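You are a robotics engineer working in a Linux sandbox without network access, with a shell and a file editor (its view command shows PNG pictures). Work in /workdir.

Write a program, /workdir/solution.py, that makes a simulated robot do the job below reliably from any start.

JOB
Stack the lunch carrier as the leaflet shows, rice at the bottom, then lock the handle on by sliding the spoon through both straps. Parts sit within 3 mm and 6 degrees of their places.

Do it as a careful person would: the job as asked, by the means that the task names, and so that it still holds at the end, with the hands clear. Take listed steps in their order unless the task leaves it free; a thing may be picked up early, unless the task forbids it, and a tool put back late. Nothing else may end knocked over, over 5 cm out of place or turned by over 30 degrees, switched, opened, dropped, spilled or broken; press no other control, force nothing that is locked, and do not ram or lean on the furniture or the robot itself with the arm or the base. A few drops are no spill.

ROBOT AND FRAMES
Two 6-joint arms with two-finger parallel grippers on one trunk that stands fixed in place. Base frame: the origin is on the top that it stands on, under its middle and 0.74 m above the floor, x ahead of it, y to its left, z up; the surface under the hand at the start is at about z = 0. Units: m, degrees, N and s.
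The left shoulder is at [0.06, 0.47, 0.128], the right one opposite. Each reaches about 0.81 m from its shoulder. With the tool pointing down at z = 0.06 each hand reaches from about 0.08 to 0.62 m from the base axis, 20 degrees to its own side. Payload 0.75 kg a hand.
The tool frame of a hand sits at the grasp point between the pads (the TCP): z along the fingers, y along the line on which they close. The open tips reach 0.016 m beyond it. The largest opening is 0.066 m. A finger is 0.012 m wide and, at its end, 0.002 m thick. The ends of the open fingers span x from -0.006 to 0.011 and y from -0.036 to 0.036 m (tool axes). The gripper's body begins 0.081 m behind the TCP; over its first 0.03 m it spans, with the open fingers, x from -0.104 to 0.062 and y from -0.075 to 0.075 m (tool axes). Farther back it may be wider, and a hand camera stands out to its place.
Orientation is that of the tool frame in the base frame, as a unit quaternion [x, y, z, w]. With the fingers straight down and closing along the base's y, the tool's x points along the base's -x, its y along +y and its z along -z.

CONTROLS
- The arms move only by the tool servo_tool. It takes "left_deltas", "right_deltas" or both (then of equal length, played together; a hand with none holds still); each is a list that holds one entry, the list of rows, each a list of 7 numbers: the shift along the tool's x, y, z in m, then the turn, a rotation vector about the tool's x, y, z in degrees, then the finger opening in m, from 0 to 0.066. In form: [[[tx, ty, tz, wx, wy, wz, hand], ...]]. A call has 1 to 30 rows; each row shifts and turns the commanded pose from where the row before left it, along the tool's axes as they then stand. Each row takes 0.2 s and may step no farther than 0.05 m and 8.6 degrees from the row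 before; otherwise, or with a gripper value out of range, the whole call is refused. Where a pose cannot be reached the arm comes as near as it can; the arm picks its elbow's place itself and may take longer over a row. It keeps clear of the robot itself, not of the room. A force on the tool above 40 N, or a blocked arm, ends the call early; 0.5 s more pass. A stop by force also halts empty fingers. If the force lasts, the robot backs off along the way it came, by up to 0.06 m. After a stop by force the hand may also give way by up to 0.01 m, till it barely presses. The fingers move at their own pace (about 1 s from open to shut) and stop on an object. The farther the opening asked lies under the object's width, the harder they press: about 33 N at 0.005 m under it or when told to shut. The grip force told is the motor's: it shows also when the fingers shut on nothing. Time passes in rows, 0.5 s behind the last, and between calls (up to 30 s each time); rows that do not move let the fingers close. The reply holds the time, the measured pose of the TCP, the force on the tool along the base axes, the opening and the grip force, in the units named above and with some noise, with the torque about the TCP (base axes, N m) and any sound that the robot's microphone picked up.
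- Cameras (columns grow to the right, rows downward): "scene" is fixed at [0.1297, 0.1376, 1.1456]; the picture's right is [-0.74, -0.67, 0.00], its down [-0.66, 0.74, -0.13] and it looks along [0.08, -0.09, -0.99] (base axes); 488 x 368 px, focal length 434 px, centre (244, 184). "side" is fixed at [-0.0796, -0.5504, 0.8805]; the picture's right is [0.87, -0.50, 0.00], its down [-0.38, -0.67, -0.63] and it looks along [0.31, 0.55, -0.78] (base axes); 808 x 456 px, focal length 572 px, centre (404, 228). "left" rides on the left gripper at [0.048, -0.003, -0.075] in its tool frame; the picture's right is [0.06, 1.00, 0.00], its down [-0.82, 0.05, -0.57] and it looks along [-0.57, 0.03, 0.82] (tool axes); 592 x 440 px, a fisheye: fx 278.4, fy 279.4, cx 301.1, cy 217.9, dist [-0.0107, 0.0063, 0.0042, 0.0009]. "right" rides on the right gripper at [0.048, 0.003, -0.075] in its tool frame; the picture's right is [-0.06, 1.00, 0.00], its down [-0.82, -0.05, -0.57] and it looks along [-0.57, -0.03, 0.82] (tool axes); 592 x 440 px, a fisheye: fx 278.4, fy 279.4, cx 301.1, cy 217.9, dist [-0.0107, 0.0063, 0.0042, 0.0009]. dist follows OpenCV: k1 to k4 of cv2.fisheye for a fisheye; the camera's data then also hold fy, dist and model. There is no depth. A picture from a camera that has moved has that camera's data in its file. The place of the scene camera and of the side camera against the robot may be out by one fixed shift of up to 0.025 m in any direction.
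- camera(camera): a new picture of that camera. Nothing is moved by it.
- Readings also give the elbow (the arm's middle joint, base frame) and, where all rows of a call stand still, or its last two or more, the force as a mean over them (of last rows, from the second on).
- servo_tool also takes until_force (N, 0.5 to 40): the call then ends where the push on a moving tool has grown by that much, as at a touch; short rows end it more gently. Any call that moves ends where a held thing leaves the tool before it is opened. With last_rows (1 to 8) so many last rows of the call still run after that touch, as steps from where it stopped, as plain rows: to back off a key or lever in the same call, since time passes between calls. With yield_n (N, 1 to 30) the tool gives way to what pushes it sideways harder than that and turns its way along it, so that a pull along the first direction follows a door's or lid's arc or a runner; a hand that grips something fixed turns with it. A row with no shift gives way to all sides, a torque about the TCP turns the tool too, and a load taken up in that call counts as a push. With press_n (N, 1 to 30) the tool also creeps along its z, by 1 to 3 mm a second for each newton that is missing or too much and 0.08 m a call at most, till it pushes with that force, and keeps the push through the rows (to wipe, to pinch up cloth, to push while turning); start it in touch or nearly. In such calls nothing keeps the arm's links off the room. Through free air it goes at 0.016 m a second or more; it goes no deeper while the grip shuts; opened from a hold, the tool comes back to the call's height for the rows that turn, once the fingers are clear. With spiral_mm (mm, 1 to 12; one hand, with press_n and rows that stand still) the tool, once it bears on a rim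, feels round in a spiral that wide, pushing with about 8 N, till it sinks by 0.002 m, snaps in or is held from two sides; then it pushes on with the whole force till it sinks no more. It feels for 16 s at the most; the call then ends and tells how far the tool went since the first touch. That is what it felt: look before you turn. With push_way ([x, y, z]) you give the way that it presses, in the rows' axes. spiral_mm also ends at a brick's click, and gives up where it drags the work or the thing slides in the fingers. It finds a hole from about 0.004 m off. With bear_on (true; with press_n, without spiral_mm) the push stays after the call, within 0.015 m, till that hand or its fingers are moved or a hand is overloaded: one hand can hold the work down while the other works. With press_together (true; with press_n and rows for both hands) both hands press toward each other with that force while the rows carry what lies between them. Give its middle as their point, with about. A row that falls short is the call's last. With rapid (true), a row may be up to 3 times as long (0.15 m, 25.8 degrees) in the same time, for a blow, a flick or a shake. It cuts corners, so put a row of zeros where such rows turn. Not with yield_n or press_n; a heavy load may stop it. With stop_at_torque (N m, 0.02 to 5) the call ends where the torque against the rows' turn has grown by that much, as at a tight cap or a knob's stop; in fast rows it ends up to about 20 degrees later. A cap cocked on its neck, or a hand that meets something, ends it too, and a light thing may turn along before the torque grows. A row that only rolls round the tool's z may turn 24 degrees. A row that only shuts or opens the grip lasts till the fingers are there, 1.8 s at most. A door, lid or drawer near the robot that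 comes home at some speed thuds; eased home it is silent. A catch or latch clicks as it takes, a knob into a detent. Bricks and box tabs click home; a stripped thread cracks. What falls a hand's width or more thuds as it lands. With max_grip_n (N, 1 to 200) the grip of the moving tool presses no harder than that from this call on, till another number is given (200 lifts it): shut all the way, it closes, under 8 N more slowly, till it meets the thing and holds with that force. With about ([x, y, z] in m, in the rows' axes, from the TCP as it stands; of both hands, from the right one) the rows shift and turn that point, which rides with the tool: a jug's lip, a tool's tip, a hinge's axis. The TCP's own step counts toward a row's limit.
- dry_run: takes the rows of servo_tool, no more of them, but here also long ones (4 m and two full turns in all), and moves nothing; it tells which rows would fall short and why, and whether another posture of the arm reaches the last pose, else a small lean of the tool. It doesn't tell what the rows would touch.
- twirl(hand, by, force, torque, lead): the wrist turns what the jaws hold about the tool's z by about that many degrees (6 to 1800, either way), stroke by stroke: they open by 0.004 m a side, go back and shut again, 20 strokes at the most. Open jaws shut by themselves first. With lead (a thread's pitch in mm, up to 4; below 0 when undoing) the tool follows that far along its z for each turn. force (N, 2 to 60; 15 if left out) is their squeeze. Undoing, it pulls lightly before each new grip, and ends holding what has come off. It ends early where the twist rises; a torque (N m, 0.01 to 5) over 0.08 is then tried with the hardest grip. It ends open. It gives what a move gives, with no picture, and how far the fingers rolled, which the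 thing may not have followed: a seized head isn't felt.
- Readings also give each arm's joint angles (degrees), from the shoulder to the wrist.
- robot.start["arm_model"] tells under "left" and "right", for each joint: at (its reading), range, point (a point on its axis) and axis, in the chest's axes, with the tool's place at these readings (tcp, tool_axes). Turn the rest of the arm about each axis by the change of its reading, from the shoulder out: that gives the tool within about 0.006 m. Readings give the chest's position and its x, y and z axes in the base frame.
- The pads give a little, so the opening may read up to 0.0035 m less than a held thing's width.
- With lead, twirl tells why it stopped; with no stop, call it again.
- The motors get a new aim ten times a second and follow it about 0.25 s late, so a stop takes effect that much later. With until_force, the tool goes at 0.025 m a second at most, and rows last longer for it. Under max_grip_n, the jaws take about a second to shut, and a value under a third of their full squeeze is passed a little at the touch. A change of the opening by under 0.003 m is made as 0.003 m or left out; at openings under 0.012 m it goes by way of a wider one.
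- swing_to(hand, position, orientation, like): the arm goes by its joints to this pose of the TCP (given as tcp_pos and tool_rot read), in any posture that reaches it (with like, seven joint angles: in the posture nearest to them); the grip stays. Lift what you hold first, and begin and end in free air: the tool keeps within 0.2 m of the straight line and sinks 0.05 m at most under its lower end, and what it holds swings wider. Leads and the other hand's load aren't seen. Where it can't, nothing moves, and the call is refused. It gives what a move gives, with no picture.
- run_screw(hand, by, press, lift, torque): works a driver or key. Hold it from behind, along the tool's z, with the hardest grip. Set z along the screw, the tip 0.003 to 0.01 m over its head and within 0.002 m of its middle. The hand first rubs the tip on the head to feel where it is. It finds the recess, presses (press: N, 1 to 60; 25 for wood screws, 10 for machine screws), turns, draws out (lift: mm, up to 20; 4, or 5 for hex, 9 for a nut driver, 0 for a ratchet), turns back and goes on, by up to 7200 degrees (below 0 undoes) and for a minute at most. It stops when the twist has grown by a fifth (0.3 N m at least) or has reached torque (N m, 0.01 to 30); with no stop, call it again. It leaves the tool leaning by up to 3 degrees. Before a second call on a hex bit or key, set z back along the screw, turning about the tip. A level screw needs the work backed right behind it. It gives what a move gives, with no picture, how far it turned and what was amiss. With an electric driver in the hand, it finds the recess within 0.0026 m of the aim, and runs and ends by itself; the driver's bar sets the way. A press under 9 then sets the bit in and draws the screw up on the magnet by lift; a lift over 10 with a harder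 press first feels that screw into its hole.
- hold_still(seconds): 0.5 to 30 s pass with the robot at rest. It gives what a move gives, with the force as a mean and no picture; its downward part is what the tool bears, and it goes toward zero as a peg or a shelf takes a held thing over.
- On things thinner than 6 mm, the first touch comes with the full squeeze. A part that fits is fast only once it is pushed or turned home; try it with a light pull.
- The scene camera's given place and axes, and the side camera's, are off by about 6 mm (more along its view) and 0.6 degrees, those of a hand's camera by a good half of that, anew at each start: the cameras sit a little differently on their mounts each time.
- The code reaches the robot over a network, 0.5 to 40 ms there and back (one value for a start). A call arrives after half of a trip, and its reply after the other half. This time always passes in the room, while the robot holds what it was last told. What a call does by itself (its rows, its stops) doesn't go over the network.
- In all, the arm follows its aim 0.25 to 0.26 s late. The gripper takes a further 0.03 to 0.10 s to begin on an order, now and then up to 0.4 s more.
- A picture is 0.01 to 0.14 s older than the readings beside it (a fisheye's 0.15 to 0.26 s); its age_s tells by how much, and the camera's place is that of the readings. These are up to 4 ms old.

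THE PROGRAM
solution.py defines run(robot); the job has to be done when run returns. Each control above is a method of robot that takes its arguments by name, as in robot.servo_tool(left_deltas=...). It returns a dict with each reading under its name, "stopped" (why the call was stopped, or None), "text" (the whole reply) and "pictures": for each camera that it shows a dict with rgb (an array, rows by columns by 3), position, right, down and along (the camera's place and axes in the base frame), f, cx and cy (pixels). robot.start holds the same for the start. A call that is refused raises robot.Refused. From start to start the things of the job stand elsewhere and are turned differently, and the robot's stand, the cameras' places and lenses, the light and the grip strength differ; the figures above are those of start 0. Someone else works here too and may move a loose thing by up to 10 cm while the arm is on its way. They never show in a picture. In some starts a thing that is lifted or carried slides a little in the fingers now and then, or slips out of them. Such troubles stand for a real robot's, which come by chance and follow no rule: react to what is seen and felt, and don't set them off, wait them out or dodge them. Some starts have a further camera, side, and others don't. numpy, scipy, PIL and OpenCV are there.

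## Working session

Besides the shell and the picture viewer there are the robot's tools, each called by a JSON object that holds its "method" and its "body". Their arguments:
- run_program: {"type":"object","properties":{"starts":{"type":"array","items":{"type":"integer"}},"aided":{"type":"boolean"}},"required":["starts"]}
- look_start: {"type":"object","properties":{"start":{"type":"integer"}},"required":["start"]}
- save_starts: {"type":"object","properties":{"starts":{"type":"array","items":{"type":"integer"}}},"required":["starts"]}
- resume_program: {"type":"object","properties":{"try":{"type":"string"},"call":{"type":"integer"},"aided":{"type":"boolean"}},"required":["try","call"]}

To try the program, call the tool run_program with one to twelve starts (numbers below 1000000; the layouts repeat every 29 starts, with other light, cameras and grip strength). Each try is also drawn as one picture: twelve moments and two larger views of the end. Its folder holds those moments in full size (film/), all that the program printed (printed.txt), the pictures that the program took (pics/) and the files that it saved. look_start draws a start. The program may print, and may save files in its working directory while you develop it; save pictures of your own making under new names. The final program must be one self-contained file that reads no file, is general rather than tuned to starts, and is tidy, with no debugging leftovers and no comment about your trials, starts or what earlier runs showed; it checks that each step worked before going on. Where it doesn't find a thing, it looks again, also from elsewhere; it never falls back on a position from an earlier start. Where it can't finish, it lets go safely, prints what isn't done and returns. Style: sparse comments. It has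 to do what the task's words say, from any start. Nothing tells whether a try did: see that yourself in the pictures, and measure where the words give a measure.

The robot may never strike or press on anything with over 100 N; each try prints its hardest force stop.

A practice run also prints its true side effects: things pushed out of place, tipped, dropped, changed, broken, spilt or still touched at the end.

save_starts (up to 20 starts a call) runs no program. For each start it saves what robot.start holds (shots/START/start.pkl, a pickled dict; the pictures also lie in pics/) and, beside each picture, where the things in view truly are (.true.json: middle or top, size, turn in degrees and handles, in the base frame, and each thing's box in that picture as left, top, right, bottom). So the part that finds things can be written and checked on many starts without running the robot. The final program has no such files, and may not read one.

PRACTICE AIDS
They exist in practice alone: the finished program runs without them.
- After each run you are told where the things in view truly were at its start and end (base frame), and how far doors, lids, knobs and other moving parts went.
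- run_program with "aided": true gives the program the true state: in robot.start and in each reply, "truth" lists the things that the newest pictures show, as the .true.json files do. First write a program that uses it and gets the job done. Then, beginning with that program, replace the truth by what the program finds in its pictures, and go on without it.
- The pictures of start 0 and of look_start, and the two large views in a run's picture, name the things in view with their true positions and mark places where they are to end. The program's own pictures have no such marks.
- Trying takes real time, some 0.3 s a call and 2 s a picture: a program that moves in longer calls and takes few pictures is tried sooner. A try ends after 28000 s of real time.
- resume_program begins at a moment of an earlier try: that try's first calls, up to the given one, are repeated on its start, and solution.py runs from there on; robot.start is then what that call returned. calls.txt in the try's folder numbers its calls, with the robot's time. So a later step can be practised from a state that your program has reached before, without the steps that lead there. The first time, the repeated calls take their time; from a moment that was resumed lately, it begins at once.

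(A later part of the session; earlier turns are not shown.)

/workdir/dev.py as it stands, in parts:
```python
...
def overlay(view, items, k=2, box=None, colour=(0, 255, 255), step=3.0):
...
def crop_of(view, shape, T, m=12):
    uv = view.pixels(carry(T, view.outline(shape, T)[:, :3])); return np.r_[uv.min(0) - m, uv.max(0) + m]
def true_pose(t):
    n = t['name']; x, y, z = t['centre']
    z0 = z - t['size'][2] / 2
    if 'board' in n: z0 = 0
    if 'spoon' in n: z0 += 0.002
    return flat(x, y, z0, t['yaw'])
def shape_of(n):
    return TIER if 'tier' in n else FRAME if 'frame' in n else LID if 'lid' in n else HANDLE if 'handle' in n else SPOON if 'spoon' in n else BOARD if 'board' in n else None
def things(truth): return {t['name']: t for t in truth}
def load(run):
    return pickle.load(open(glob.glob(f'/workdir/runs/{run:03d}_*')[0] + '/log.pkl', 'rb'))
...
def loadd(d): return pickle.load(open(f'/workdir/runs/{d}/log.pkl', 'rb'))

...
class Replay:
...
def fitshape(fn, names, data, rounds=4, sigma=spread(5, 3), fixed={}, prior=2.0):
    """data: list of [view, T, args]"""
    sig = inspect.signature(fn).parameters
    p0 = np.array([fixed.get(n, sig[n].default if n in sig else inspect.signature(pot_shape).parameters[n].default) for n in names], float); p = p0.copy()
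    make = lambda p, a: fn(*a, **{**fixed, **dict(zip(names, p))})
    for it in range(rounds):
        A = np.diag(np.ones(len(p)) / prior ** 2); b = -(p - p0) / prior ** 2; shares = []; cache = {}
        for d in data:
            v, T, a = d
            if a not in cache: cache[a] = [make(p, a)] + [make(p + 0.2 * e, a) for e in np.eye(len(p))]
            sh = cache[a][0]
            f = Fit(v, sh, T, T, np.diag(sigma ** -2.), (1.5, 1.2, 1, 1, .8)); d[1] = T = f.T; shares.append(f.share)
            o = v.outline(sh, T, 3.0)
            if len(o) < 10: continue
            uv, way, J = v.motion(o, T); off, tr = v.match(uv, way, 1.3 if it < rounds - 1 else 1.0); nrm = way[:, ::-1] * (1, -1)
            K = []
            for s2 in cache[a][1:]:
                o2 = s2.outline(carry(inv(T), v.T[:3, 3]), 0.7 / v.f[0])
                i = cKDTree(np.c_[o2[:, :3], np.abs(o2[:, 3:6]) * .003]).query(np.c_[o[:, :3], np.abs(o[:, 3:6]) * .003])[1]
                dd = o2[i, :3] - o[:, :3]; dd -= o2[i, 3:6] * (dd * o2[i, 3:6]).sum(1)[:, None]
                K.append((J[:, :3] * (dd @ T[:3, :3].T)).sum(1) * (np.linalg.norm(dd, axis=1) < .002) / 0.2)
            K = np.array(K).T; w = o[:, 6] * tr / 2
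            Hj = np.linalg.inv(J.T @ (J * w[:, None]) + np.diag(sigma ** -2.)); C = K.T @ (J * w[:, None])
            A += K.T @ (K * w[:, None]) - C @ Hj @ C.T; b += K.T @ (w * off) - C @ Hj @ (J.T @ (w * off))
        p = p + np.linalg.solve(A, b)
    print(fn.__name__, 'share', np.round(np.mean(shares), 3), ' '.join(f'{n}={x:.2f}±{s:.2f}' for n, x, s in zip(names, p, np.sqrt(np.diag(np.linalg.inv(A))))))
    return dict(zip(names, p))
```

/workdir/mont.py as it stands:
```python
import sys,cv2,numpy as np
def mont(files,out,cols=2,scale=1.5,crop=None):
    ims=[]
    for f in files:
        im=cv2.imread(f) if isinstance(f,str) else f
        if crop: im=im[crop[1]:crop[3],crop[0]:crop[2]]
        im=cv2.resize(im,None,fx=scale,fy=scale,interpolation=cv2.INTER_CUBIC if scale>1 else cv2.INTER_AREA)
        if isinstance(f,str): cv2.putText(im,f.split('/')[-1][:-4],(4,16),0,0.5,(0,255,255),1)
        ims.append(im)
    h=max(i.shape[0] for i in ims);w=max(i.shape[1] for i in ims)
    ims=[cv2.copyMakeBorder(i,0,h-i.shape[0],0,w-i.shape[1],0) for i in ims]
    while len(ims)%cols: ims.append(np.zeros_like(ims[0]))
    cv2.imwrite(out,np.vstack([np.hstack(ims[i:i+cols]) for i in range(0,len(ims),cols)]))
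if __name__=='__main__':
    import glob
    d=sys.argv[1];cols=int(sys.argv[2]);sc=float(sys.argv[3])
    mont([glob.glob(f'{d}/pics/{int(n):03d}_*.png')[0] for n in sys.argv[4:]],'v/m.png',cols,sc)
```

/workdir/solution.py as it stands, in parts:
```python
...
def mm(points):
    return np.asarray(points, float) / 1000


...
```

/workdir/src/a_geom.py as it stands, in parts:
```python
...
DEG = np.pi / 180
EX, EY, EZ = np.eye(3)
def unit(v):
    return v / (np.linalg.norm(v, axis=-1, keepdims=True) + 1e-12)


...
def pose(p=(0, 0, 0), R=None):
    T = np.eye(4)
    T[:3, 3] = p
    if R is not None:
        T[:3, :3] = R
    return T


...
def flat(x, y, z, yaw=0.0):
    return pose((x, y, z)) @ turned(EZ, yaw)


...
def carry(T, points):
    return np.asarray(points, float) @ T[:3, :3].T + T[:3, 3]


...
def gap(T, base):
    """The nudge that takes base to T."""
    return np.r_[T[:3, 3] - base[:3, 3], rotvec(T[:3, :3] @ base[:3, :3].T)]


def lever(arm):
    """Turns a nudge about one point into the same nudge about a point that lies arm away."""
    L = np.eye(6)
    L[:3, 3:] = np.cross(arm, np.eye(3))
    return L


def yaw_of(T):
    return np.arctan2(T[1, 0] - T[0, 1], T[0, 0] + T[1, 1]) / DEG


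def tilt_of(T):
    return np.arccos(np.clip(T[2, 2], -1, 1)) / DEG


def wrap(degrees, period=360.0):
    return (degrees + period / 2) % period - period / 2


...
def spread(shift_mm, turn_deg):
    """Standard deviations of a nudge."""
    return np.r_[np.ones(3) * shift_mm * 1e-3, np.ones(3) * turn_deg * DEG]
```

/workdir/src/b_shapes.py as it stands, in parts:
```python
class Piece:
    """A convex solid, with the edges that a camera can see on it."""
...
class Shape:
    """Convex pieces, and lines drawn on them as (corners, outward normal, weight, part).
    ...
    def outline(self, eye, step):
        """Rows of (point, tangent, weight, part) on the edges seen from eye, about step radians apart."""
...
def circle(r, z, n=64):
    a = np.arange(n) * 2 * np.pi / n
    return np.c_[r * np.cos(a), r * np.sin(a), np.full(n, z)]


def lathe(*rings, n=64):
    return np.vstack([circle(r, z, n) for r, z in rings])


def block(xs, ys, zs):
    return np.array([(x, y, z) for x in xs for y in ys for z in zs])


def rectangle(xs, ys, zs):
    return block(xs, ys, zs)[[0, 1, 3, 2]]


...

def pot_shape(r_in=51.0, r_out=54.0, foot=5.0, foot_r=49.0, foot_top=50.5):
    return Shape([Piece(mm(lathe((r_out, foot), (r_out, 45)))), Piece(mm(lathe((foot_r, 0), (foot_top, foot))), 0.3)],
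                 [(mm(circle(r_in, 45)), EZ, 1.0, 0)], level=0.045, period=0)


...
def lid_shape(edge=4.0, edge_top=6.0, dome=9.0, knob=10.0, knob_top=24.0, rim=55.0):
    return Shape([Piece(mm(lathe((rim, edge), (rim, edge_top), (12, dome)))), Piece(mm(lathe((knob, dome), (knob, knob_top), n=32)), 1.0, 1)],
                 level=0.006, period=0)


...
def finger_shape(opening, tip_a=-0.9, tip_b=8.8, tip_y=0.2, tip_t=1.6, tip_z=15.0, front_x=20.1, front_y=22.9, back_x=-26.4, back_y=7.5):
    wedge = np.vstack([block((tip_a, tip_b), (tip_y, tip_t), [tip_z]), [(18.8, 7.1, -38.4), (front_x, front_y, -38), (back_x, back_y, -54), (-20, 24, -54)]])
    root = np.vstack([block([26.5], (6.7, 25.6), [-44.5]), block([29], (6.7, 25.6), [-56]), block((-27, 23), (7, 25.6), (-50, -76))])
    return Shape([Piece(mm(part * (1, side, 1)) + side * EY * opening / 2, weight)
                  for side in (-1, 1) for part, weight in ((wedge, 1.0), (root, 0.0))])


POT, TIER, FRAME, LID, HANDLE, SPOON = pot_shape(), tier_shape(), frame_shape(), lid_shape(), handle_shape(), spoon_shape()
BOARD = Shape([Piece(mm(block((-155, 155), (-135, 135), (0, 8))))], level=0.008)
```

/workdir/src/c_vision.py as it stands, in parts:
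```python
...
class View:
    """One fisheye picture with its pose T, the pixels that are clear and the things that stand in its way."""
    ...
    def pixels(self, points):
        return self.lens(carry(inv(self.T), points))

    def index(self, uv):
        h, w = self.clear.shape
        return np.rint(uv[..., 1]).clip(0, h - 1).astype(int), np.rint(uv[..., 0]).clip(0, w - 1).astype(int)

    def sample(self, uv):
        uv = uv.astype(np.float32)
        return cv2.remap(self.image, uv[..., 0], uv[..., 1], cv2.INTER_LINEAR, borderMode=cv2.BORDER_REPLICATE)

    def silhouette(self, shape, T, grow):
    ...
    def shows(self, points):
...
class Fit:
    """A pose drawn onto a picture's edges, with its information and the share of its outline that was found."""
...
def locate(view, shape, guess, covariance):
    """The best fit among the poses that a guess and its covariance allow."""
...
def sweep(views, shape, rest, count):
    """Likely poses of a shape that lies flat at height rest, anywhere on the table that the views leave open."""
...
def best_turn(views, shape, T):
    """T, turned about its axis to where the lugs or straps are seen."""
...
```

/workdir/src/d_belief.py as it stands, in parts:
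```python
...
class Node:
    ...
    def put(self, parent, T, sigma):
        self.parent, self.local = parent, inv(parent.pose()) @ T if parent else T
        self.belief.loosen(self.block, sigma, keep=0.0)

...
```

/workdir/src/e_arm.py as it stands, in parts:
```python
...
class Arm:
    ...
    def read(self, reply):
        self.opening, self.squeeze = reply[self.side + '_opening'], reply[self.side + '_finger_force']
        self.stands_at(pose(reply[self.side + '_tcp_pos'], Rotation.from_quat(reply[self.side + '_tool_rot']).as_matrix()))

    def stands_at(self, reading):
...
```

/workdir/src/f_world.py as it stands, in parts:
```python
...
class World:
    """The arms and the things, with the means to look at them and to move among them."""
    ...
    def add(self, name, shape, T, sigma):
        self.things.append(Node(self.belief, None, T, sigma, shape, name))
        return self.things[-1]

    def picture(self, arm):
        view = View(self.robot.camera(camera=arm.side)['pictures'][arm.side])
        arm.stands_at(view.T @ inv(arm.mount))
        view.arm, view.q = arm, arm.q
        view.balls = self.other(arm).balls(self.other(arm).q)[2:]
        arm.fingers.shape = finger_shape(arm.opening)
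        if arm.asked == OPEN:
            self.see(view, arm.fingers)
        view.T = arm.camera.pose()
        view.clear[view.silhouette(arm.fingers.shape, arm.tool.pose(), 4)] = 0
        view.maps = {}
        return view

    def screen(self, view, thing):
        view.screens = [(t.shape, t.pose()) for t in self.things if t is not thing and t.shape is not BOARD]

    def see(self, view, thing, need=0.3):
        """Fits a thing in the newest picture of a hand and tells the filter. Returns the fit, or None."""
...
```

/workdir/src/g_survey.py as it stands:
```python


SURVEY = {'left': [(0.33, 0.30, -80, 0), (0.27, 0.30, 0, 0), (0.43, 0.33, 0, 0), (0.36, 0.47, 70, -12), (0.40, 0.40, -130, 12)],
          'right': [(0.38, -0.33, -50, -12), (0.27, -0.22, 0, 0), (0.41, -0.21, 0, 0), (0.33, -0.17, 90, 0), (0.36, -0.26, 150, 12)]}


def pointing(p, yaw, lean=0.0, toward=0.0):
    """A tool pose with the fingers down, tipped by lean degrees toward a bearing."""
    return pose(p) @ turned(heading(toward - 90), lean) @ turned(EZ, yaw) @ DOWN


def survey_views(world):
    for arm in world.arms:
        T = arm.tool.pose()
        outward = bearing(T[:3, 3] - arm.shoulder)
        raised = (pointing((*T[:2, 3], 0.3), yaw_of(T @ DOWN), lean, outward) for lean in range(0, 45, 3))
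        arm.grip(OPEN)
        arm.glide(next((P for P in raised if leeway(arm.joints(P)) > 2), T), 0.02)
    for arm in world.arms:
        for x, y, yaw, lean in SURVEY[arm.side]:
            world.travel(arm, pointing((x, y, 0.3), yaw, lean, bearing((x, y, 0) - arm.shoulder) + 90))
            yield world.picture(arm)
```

View /workdir/v/a.png

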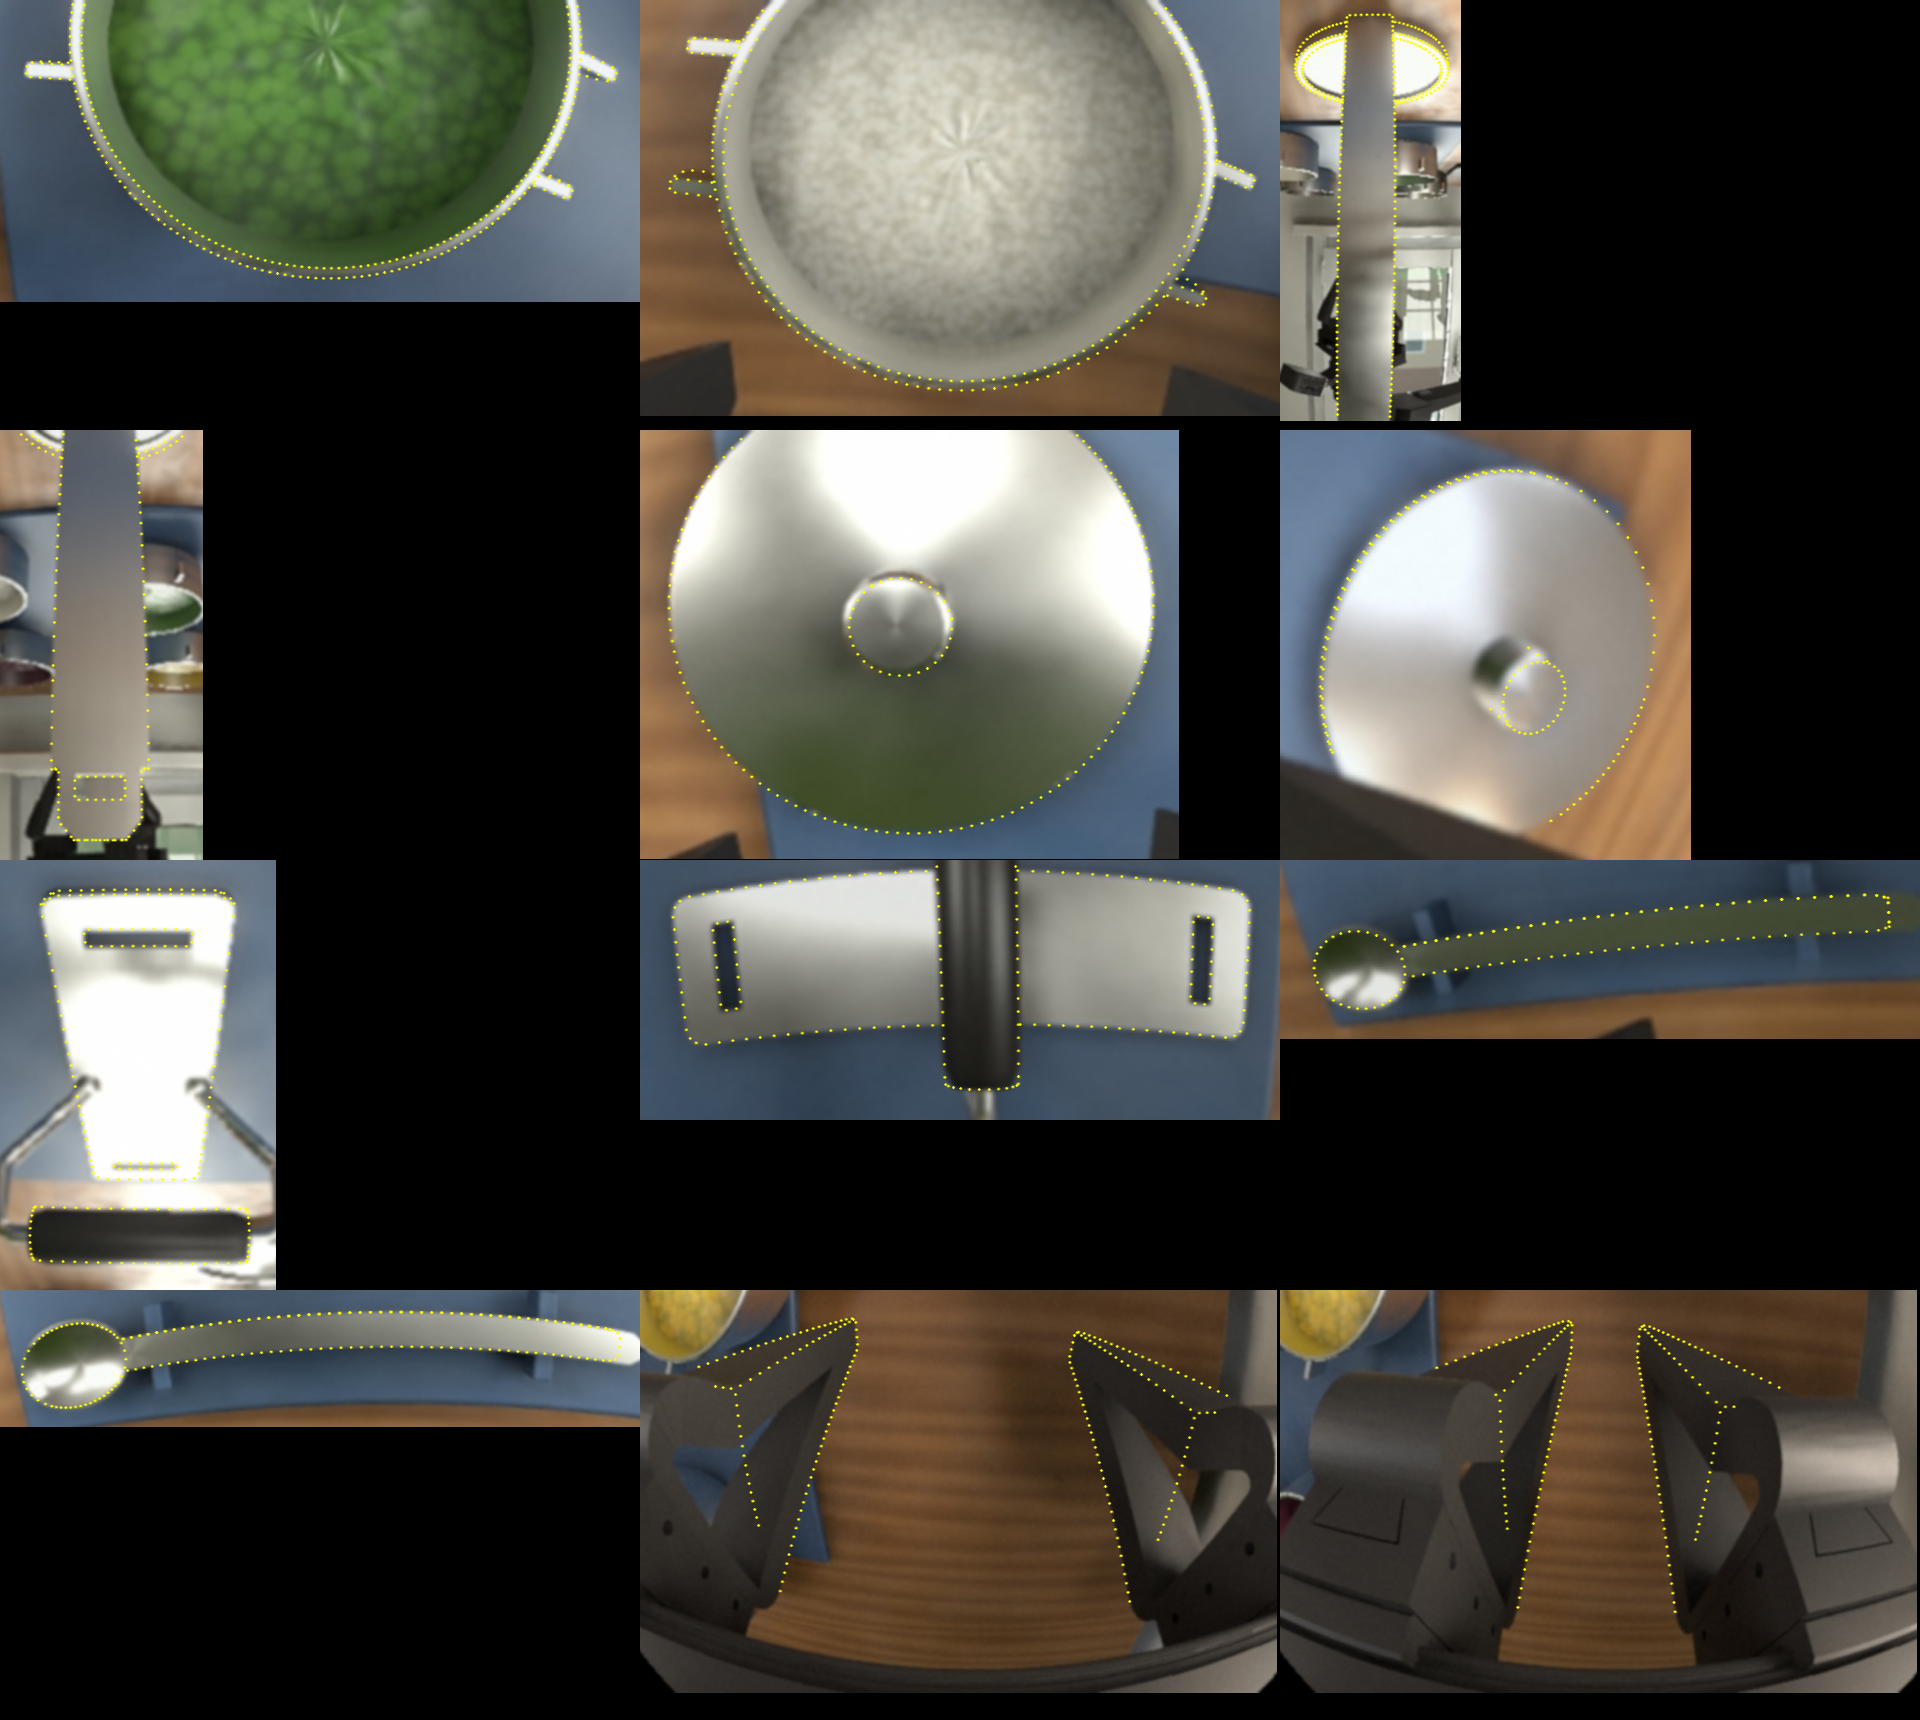

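```bash
cd /workdir; python - <<'E'
s=open('dev.py').read()
s=s.replace("            v, T, a = d\n","            v, T, a = d[:3]; anchor = d[3] if len(d) > 3 else T; sigma = d[4] if len(d) > 4 else sigma0\n")
s=s.replace("    sig = inspect.signature(fn).parameters\n","    sig = inspect.signature(fn).parameters; sigma0 = sigma\n")
s=s.replace("f = Fit(v, sh, T, T, np.diag","f = Fit(v, sh, T, anchor, np.diag")
s=s.replace("C @ Hj @ (J.T @ (w * off))","C @ Hj @ (J.T @ (w * off) - sigma ** -2. * gap(T, anchor))")
s=s.replace("    if 'spoon' in n: z0 += 0.002\n","    if 'spoon' in n: z0 += SPOON_Z\n").replace("def true_pose","SPOON_Z = 0\ndef true_pose")
open('dev.py','w').write(s)
E
cat > t12.py <<'E'
from dev import *
import collections,copy
def sp(half=5.0, z0=3.0,z1=5.0, bowl=21.5, wide=15.0, rim=6.0, low=0.5, low_r=0.5, cut=6.0, tip=2.5, end=100.5,far=100.5):
    stem = block((-85, 62), (-half, half), (z0, z1))
    tp = np.vstack([block((-far + cut, -85), (-half, half), (z0, z1)), block([-far], (-tip, tip), (z0, z1))])
    cup = lathe((low_r, low), (1, rim), n=32) * (bowl, wide, 1) + (end - bowl, 0, 0)
    return Shape([Piece(mm(stem)), Piece(mm(cup), 1.5, 1), Piece(mm(tp),3,2)], level=0.003, period=360)
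def hd(half=20.0, z0=1.5, z1=3.5, slot_at=59.5, slot_x=2.7, slot_y=11.8, bar=7.0, bar_half=27.4, bar_z=50.0, cut=3):
    plate = np.vstack([block((-72, 72), (cut - half, half - cut), (z0,z1)), block((cut - 72, 72 - cut), (-half, half), (z0,z1))])
    grip = lathe((bar, -bar_half), (bar, bar_half), n=24)[:, [0, 2, 1]] + (0, 0, bar_z)
    slots = [(mm(rectangle((x - slot_x, x + slot_x), (-slot_y, slot_y), [z1])), EZ, 1.5, 0) for x in (-slot_at, slot_at)]
    return Shape([Piece(mm(plate)), Piece(mm(grip), 1.0, 1)], slots, level=0.003)
def ld(edge=5.0, edge_top=6.5, dome=9.0, knob=10.5, knob_top=22.5, rim=55.0): return lid_shape(edge,edge_top,dome,knob,knob_top,rim)
FN={'spoon':sp,'handle':hd,'lid':ld}
D=collections.defaultdict(list)
def prep(l):
    v=View(l['pic']); c=l['cam']; tool=pose(l['last'][c+'_tcp_pos'],Rotation.from_quat(l['last'][c+'_tool_rot']).as_matrix())
    o=l['last'][c+'_opening']; F=finger_shape(o); fit=locate(v,F,tool,np.diag(np.r_[.004,.004,.005,.01,.01,.01]**2))
    v.clear[v.silhouette(F,fit.T,4)]=0; v.maps={}
    return v
for run in ('006_start11','006_start12','006_start27'):
    R=pickle.load(open(f'v/{run}.pkl','rb'))
    for l in loadd(run):
        if l['tag']!='cal' or l['cam']=='left': continue
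        v=prep(l)
        r=[x for x in R[(run,l['cam'])] if np.allclose(x['rep'],v.T)][0]; v.T=r['true']
        tr=[t for t in l['reply']['truth'] if shape_of(t['name']) and 'board' not in t['name']]
        for t in tr:
            k=t['name'].split()[-1]
            if k not in FN: continue
            sh=FN[k](); G=true_pose(t)
            if t['tilt']>0 or np.linalg.norm(carry(G,sh.middle)-v.T[:3,3])>.36: continue
            v.screens=[(shape_of(u['name']),true_pose(u)) for u in tr if u is not t]
            f=locate(v,sh,G,np.diag(spread(1.2,.5)**2)); v.maps={}
            if f.share>.33 and f.extent>70: D[k].append([copy.copy(v),f.T,(),G,spread(.9,.5)])
L={l['tag']:l for l in load(3)}
for tag,name in [('handle','carrier handle'),('handle2','carrier handle'),('spoon','locking spoon'),('handle','locking spoon'),('lid','locking spoon'),('lid','carrier lid')]:
    l=L[tag];v=prep(l); t=things(l['reply']['truth'])[name];G=true_pose(t);k=name.split()[-1];sh=FN[k]()
    A=lever(G[:3,3]-v.T[:3,3]); f=locate(v,sh,G,A@np.diag(spread(6,2.5)**2)@A.T); print(tag,name,round(f.share,2)); D[k].insert(0,[v,f.T,()])
P={}
P['lid']=fitshape(ld,'edge edge_top knob knob_top rim'.split(),D['lid'],6,spread(2,1))
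P['handle']=fitshape(hd,'half z0 z1 slot_at slot_x slot_y bar bar_half bar_z cut'.split(),D['handle'][:40],6,spread(2,1))
P['spoon']=fitshape(sp,'half z0 z1 bowl wide rim low cut tip end far'.split(),D['spoon'],7,spread(2,1))
ims=[]
for k,n in (('spoon',6),('handle',3),('lid',3)):
    E=D[k][:3]+sorted(D[k][3:],key=lambda d:unit(d[0].T[:3,3]-d[1][:3,3])[2]) if k=='spoon' else sorted(D[k],key=lambda d:unit(d[0].T[:3,3]-d[1][:3,3])[2]+np.linalg.norm(d[0].T[:3,3]-d[1][:3,3])*2)
    for v,T,*_ in E[:n]:
        sh=FN[k](**P[k]); b=crop_of(v,sh,T).clip(0); kk=min(640/(b[2]-b[0]),330/(b[3]-b[1])); ims.append(overlay(v,[(sh,T)],kk,b,step=7))
mont(ims,'v/a.png',3,1)
E
export OMP_NUM_THREADS=1 OPENBLAS_NUM_THREADS=1; time python t12.py
```

```text
handle carrier handle 0.81
handle2 carrier handle 0.64
spoon locking spoon 0.79
handle locking spoon 0.4
lid locking spoon 0.46
lid carrier lid 0.65
ld share 0.728 edge=5.93±1.04 edge_top=6.07±0.80 knob=10.68±0.07 knob_top=21.91±0.32 rim=55.24±0.09
hd share 0.671 half=20.05±0.03 z0=3.53±0.16 z1=3.67±0.09 slot_at=59.36±0.05 slot_x=2.66±0.04 slot_y=11.70±0.10 bar=7.06±0.04 bar_half=27.34±0.09 bar_z=50.15±0.13 cut=2.99±0.17
sp share 0.665 half=5.15±0.03 z0=7.07±0.12 z1=7.36±0.05 bowl=21.49±0.13 wide=14.13±0.07 rim=7.54±0.16 low=0.56±0.68 cut=5.64±0.33 tip=2.24±0.19 end=99.65±0.23 far=100.83±0.22
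real	0m35.399s
user	0m35.175s
sys	0m1.447s
```

View /workdir/v/a.png

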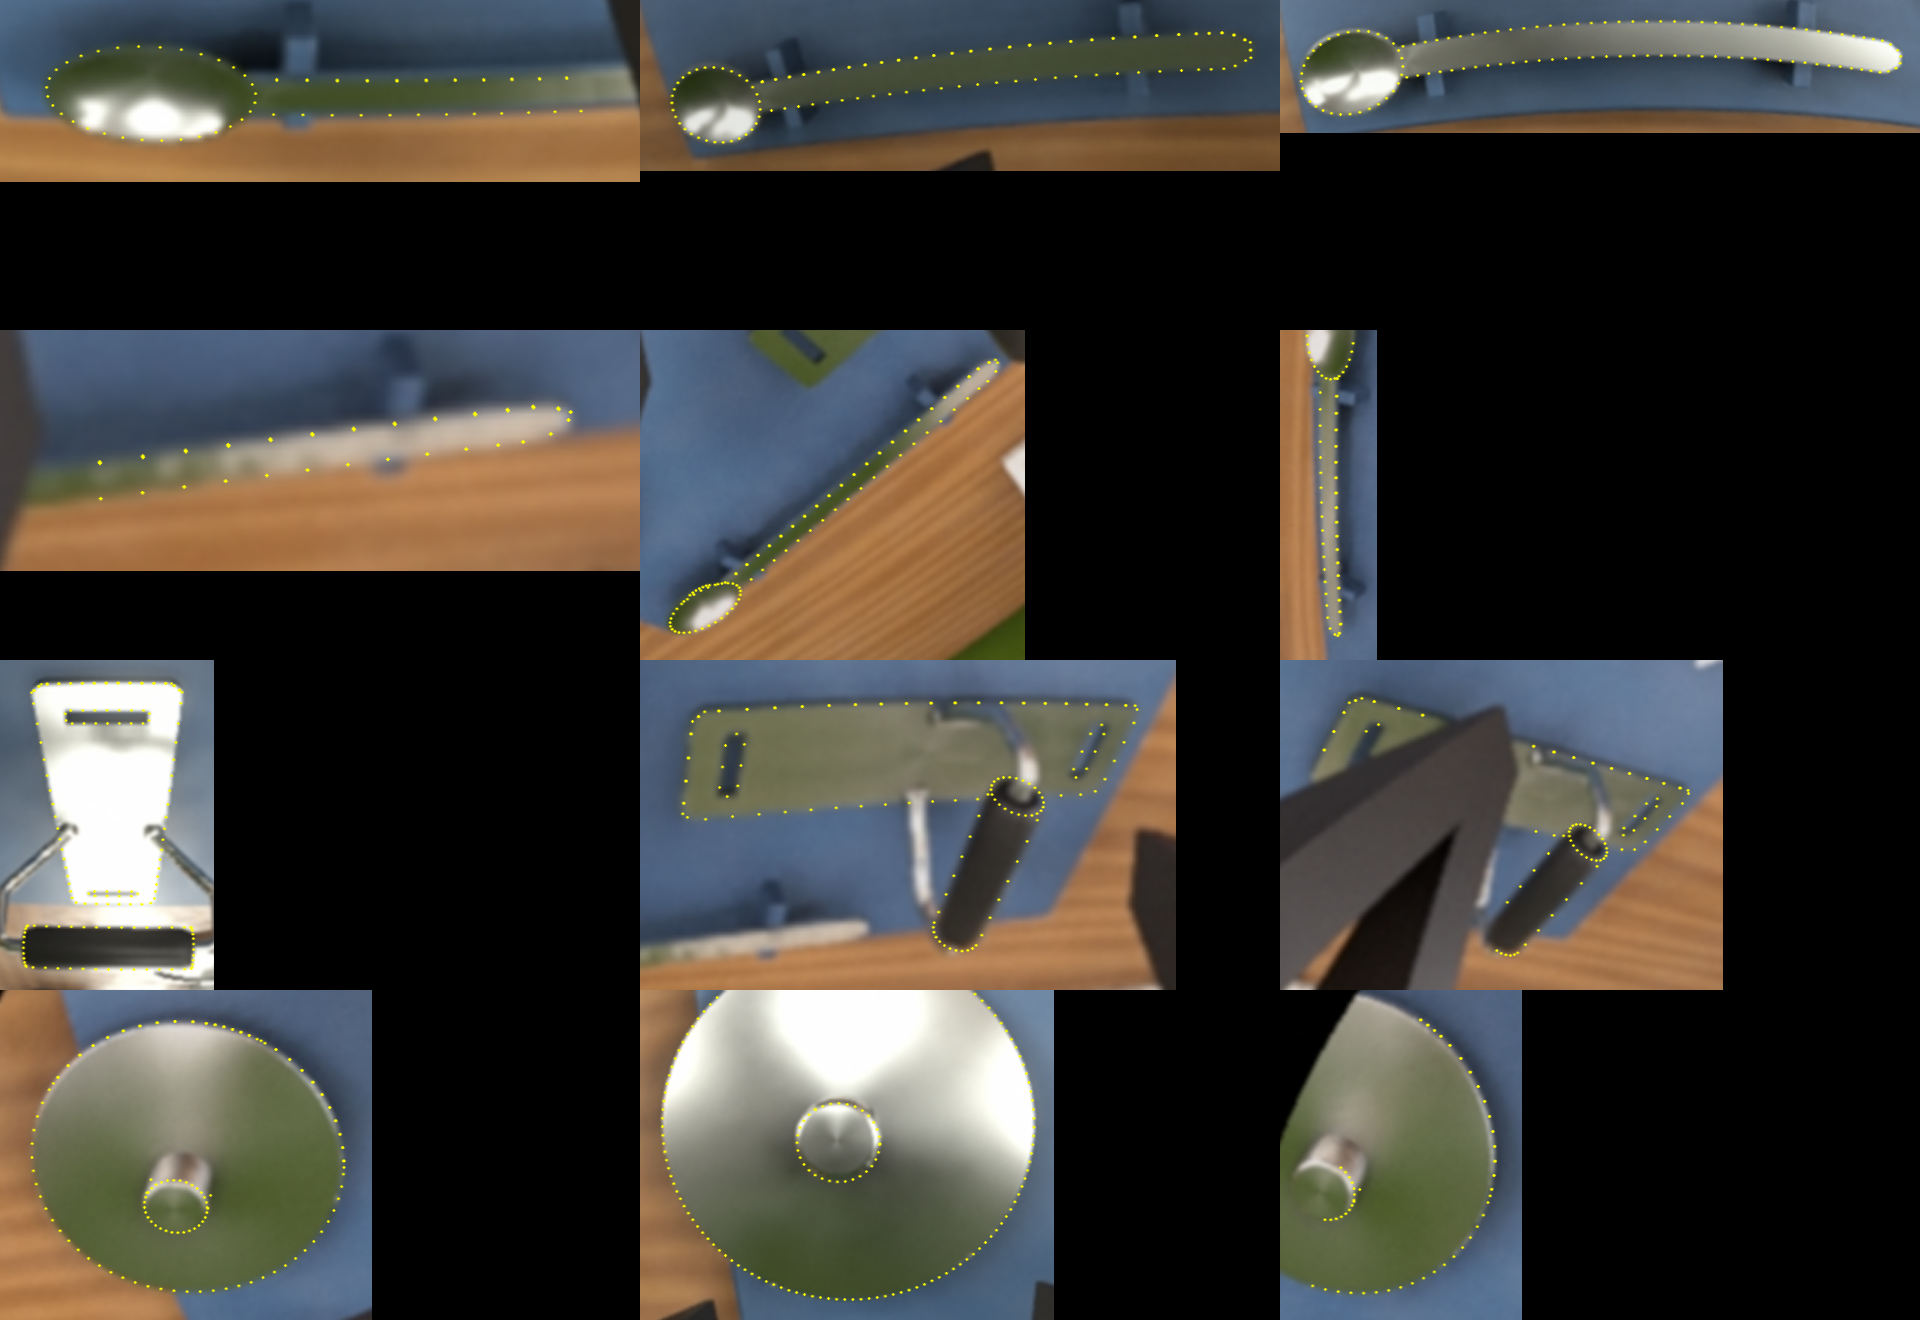

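```bash
cd /workdir; python - <<'E'
s=open('src/b_shapes.py').read()
a=s.index('def pot_shape')
s=s[:a]+'''def pot_shape():
    return Shape([Piece(mm(lathe((54, 5.5), (54, 45)))), Piece(mm(lathe((49, 0), (50.5, 5.5))), 0.3)],
                 [(mm(circle(51.5, 45)), EZ, 1.0, 0)], level=0.045, period=0)


def tier_shape():
    pot = pot_shape()
    lug = np.vstack([block((50, 64.2), (14.5, 17.7), (29.5, 40)), block((50, 64.2), [17.7], [26])])
    lugs = [Piece(mm(lug * (sx, sy, 1)), 2.0, 1) for sx in (-1, 1) for sy in (-1, 1)]
    return Shape(pot.pieces + lugs, pot.marks, level=0.045)


def frame_shape():
    pieces, marks = [Piece(mm(lathe((55.5, 0), (55.5, 8.5))))], [(mm(circle(50.5, 8.5)), EZ, 0.5, 0)]
    for part, side in ((1, -1), (2, 1)):
        xs = (side * 58.1, side * 60.5)
        tongue = np.vstack([block(xs, (-11, 11), (229, 243)), block(xs, (-7, 7), [248])])
        pieces += [Piece(mm(block(xs, (-13, 13), (0, 229))), 1.0, part), Piece(mm(tongue), 1.5, part)]
        for x, out in zip(xs, (-side, side)):
            marks.append((mm(rectangle([x], (-6.6, 6.6), (231.3, 237.5))), out * EX, 1.5, part))
    return Shape(pieces, marks, level=0.008)


def lid_shape():
    cover, knob = lathe((55.2, 5.7), (55.2, 6.1), (12, 9)), lathe((10.2, 9), (10.7, 22), n=32)
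    return Shape([Piece(mm(cover)), Piece(mm(knob), 1.0, 1)], level=0.006, period=0)


def handle_shape():
    plate = np.vstack([block((-72, 72), (-17, 17), (3, 3.3)), block((-69, 69), (-20, 20), (3, 3.3))])
    bar = lathe((7, -27.4), (7, 27.4), n=24)[:, [0, 2, 1]] + (0, 0, 50)
    slots = [(mm(rectangle((x - 2.7, x + 2.7), (-11.7, 11.7), [3.3])), EZ, 1.5, 0) for x in (-59.4, 59.4)]
    return Shape([Piece(mm(plate)), Piece(mm(bar), 1.0, 1)], slots, level=0.003)


def spoon_shape():
    stem = block((-85, 62), (-5.1, 5.1), (2.7, 3))
    tip = np.vstack([block((-95.2, -85), (-5.1, 5.1), (2.7, 3)), block([-100.8], (-2.2, 2.2), (2.7, 3))])
    bowl = lathe((0.5, -4), (1, 3.2), n=32) * (21.5, 14.2, 1) + (78.3, 0, 0)
    return Shape([Piece(mm(stem)), Piece(mm(bowl), 1.5, 1), Piece(mm(tip), 3.0, 2)], level=0.003, period=360)


def finger_shape(opening):
    wedge = np.vstack([block((-0.7, 9), (0, 2), [15]), [(18.8, 7.1, -38.4), (19.9, 24.8, -38), (-25.4, 6.9, -54), (-20, 24, -54)]])
    root = np.vstack([block([26.5], (6.7, 25.6), [-44.5]), block([29], (6.7, 25.6), [-56]), block((-27, 23), (7, 25.6), (-50, -76))])
    return Shape([Piece(mm(part * (1, side, 1)) + side * EY * opening / 2, weight)
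                  for side in (-1, 1) for part, weight in ((wedge, 1.0), (root, 0.0))])


'''+s[s.index('POT, TIER'):]
open('src/b_shapes.py','w').write(s)
s=open('dev.py').read(); s=s.replace("SPOON_Z = 0","SPOON_Z = 0.0043"); open('dev.py','w').write(s)
s=open('src/f_world.py').read()
s=s.replace("view.arm, view.q = arm, arm.q\n","view.arm, view.reading = arm, arm.reading\n")
open('src/f_world.py','w').write(s)
s=open('src/g_survey.py').read()
s+='''

LYING = np.r_[0.003, 0.003, 0.004, 3 * DEG, 3 * DEG, 2 * DEG]
NEW = np.r_[0.03, 0.03, 0.004, 3 * DEG, 3 * DEG, 10 * DEG]
STANDING = np.r_[0.03, 0.03, 0.0003, 0.1 * DEG, 0.1 * DEG, 10 * DEG]
RESTS = {POT: (0.008,), TIER: (0.008,), FRAME: (0,), BOARD: (0,), LID: (0.008,), HANDLE: (0.008,), SPOON: (0.019, 0.009)}
FOODS = {'rice': None, 'sambar': 17, 'kootu': 47, 'beans': 105, 'beetroot': 330}


class Finder:
    """Finds things in a set of pictures."""

    def __init__(self, world, views):
        self.world, self.views = world, views

    def recall(self):
        """Each view in turn, with its arm as it stood then."""
        readings = [arm.reading for arm in self.world.arms]
        for view in self.views:
            view.arm.stands_at(view.reading)
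            view.T = view.arm.camera.pose()
            yield view
        for arm, reading in zip(self.world.arms, readings):
            arm.stands_at(reading)

    def prepare(self, view, thing):
        self.world.screen(view, thing)
        view.open = view.clear > 0
        for shape, T in view.screens:
            view.open &= ~view.silhouette(shape, T, 2)

    def judge(self, views, shape, T):
        """How well the worst part of a shape shows near a pose, and the pose as the best view has it."""
        sigma = np.minimum(LYING, STANDING * 3) if shape in (FRAME, BOARD) else LYING
        views = sorted(views, key=lambda view: -view.outline(shape, T, 12.0)[:, 6].sum())[:4]
        fits = [locate(view, shape, T, np.diag(sigma ** 2)) for view in views]
        found, shown = np.sum([(fit.found, fit.shown) for fit in fits], 0)
        shares = found / (shown + 6)
        return (shares.min() + shares.mean()) / 2, max(fits, key=lambda fit: fit.found.sum()).T

    def candidates(self, views, shape, count):
        known = [t for t in self.world.things if t.shape is not BOARD or shape is BOARD]
        for rest in RESTS[shape]:
            for T in sweep(views, shape, rest, count):
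                centre = carry(T, shape.middle * (1, 1, 0))
                if all(t.name == self.name or np.hypot(*(t.pose()[:2, 3] - centre[:2])) > (0.2 if t.shape is shape is BOARD else 0.03) for t in known):
                    yield T

    def search(self, name, shape, thing=None):
        """Looks for a thing all over the table and, if it is there, tells the filter."""
        self.name = name
        for view in self.recall():
            self.prepare(view, thing)
        judged = [self.judge(self.views, shape, T) for T in self.candidates(self.views, shape, 5)]
        proof, T = max(judged, key=lambda pair: pair[0], default=(0, None))
        self.proofs = sorted(round(j[0], 2) for j in judged)[::-1]
        if proof < 0.3:
            return None
        level = shape in (FRAME, BOARD)
        T, sigma = (flat(*T[:2, 3], 0, yaw_of(T)), STANDING) if level else (T, NEW)
        thing = thing or self.world.add(name, shape, T, sigma)
        thing.put(None, T, np.minimum(sigma, 1.5 * LYING))
        for view in self.recall():
            self.world.see(view, thing)
        return thing

    def find_tiers(self):
        """Finds the round pots, which set the arms right, and then their foods and their lugs."""
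        world, pots, self.name = self.world, {}, None
        for view in self.recall():
            for pot in sorted(pots, key=lambda pot: -len(view.outline(POT, pot.pose(), 12.0))):
                pots[pot] += world.see(view, pot, 0.35) is not None
            self.prepare(view, None)
            for T in list(self.candidates([view], POT, 5)):
                world.screen(view, None)
                fit = locate(view, POT, T, np.diag(LYING ** 2))
                if fit.share > 0.4 and fit.extent > 90 and all(np.hypot(*gap(p.pose(), T)[:2]) > 0.09 for p in pots):
                    pot = world.add('pot', POT, flat(*fit.T[:2, 3], 0.008), NEW)
                    pots[pot] = int(world.see(view, pot) is not None)
        self.pots = pots
        pots = sorted(pots, key=lambda pot: -pots[pot])
        colours = [self.food_colour(pot) for pot in pots]
        self.colours = colours
        cost = np.array([[mismatch(colour, hue) + 0.6 / (1 + self.pots[pot]) for hue in FOODS.values()] for pot, colour in zip(pots, colours)])
        world.things = [t for t in world.things if t.shape is not POT]
        for i, j in zip(*linear_sum_assignment(cost.reshape(-1, len(FOODS)))):
            pots[i].name = list(FOODS)[j]
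            world.things.append(pots[i])
        for tier in [t for t in world.things if t.shape is POT]:
            for view in self.views:
                world.screen(view, tier)
            tier.shape, tier.local = TIER, best_turn(self.views, TIER, tier.pose())
            for view in self.recall():
                world.see(view, tier)

    def food_colour(self, pot):
        points = carry(pot.pose(), mm(lathe((8, 30), (16, 30), (24, 30), (30, 30), n=16)))
        samples = [np.zeros((0, 3))]
        for view in self.recall():
            self.world.screen(view, pot)
            keep = view.shows(points) & (unit(view.T[:3, 3] - points)[:, 2] > 0.62)
            samples.append(view.sample(view.pixels(points)[None])[0][keep])
        samples = np.vstack(samples)
        return np.median(samples, 0) if len(samples) else np.zeros(3)


def mismatch(colour, hue):
    """How unlike a food a colour is; rice has no hue."""
    h, saturation, _ = cv2.cvtColor(np.float32([[colour]]), cv2.COLOR_RGB2HSV)[0, 0]
    return 2.5 * saturation if hue is None else abs(wrap(h - hue)) / 40 + 3 * max(0, 0.45 - saturation)
'''
open('src/g_survey.py','w').write(s)
E
cat > t13.py <<'E'
from dev import *
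for d in sys.argv[1:]:
    r=Replay(d); w=World(r); t0=time.time()
    views=list(survey_views(w)); F=Finder(w,views); t1=time.time()
    F.find_tiers(); t2=time.time()
    print(d,'pots',sorted(F.pots.values())[::-1],[tuple(np.round(cv2.cvtColor(np.float32([[c]]),cv2.COLOR_RGB2HSV)[0,0,:2]*(1,100)).astype(int).tolist()) for c in F.colours])
    s=''
    for n,sh in (('frame',FRAME),('board',BOARD),('board2',BOARD),('handle',HANDLE),('lid',LID),('spoon',SPOON)):
        F.search(n,sh); s+=f' {n} {[float(x) for x in F.proofs[:3]]}'
    print('  ',s,'time',round(t1-t0),round(t2-t1),round(time.time()-t2)); s=''
    for t in w.things:
        T=t.pose(); c=[u for k,u in r.truth.items() if t.name[:5] in k]; u=min(c,key=lambda u:np.hypot(*(T[:2,3]-u['centre'][:2])))
        e=carry(T,(0,0,u['size'][2]/2 if t.shape not in (SPOON,BOARD) else 0))-u['centre']
        if t.shape is BOARD: e[2]=0
        s+=f" {t.name}{(e*1000).round().astype(int).tolist()}y{wrap(yaw_of(T)-u['yaw'],180) if t.shape is not LID else 0:.0f}t{tilt_of(T)-u['tilt']:.0f}"
    print('  ',s.replace(', ',','))
    mont([overlay(v,[(t.shape,t.pose()) for t in w.things if not setattr(v,'screens',[])],1,step=5) for v in F.recall()],f'v/{d}.png',4,0.8)
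E
export OMP_NUM_THREADS=1 OPENBLAS_NUM_THREADS=1; time (python t13.py 007_start0 007_start3 007_start6 > v/o1.txt 2>&1 & python t13.py 007_start13 007_start16 007_start18 > v/o2.txt 2>&1; wait); cat v/o1.txt v/o2.txt
```

```text
007_start0 pots [5, 5, 5, 3, 3, 2, 1] [(60, 6), (10, 0), (337, 57), (99, 31), (50, 56), (12, 49), (67, 0)]
    frame [0.14, 0.12] board [0.51, 0.43, 0.42] board2 [0.43, 0.37, 0.35] handle [0.65, 0.17, 0.11] lid [0.36, 0.09] spoon [0.25, 0.23, 0.2] time 1 8 13
    rice[-106,-158,-26]y67t0 beetroot[-9,-1,1]y-0t-1 beans[-8,-5,-1]y1t1 kootu[-9,-4,0]y0t0 sambar[-6,-11,-6]y1t0 board[-4,-6,0]y1t0 board2[-8,0,0]y1t0 handle[-8,17,11]y1t4 lid[-3,20,7]y0t0
007_start3 pots [9, 5, 5, 4, 3] [(45, 4), (95, 47), (49, 56), (341, 46), (18, 69)]
    frame [0.44, 0.14, 0.09] board [0.63, 0.59, 0.5] board2 [0.59, 0.33] handle [0.6, 0.47, 0.16] lid [0.33, 0.08, 0.08] spoon [0.25, 0.24, 0.23] time 1 6 15
    rice[3,-2,-1]y-0t0 beans[3,-1,-2]y-0t1 kootu[3,-1,-1]y-1t1 beetroot[4,-1,-2]y-0t1 sambar[0,0,-1]y-0t0 frame[2,-1,0]y-0t0 board[2,-1,0]y0t0 board2[0,-2,0]y-0t0 handle[0,-2,3]y-0t0 lid[0,-2,2]y0t-2
007_start6 pots [8, 5, 5, 5, 5, 3, 1] [(39, 9), (0, 0), (0, 0), (47, 64), (336, 50), (19, 66), (32, 1)]
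    frame [0.53, 0.15] board [0.63, 0.51, 0.39] board2 [0.51, 0.34] handle [0.63, 0.14, 0.13] lid [0.48] spoon [0.55, 0.27, 0.26] time 1 7 15
    kootu[185,-207,0]y-65t1 rice[-132,3,-1]y-13t0 beans[-45,202,0]y78t0 beetroot[3,-1,0]y0t1 sambar[2,-1,-1]y-0t2 frame[2,-1,0]y-0t0 board[2,-2,0]y0t0 board2[1,-2,0]y0t0 handle[2,-1,1]y-0t0 lid[1,-2,1]y0t1 spoon[1,-2,2]y0t1
007_start13 pots [8, 5, 5, 4, 3] [(118, 4), (111, 34), (332, 56), (52, 51), (21, 71)]
    frame [0.51, 0.12] board [0.63, 0.62, 0.36] board2 [0.62, 0.37, 0.33] handle [0.64, 0.46, 0.19] lid [0.56, 0.04] spoon [0.16, 0.16, 0.16] time 1 7 15
    rice[2,-6,0]y-1t1 beans[2,-4,-1]y-1t1 beetroot[4,-6,2]y-1t-1 kootu[4,-3,0]y-1t0 sambar[-2,-4,0]y-2t1 frame[0,-5,0]y-1t0 board[3,-4,0]y-1t0 board2[-4,-6,0]y-1t0 handle[-3,-6,2]y-1t0 lid[-5,-5,1]y0t2
007_start16 pots [7, 5, 5, 4, 3, 2, 1] [(42, 9), (100, 41), (51, 48), (335, 48), (20, 72), (90, 0), (26, 11)]
    frame [0.14, 0.11] board [0.61, 0.57, 0.36] board2 [0.59, 0.38] handle [0.67, 0.46, 0.16] lid [0.51] spoon [0.67, 0.23, 0.21] time 1 6 13
    beans[4,1,0]y-0t1 kootu[5,3,1]y-1t1 beetroot[6,1,1]y0t-0 sambar[1,2,2]y-0t-1 rice[-152,47,-11]y-60t3 board[3,1,0]y-1t0 board2[0,0,0]y-0t0 handle[2,0,3]y-0t0 lid[-1,0,2]y0t1 spoon[1,-2,3]y-0t1
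007_start18 pots [9, 5, 4, 4, 3, 1] [(64, 5), (112, 34), (51, 67), (339, 65), (20, 65), (211, 9)]
    frame [0.51, 0.16] board [0.59, 0.54, 0.41] board2 [0.55] handle [0.6, 0.11, 0.09] lid [0.51] spoon [0.58, 0.18, 0.17] time 1 7 14
    rice[-2,2,1]y0t1 beans[-2,1,0]y0t1 kootu[-3,1,1]y0t1 beetroot[-2,1,2]y-0t-1 sambar[-2,0,0]y0t0 frame[-2,1,0]y0t0 board[-3,2,0]y0t0 board2[-3,0,0]y0t0 handle[-2,0,2]y0t0 lid[-2,0,1]y0t0 spoon[-2,0,1]y0t1
real	1m7.775s
user	2m11.740s
sys	0m1.106s
```

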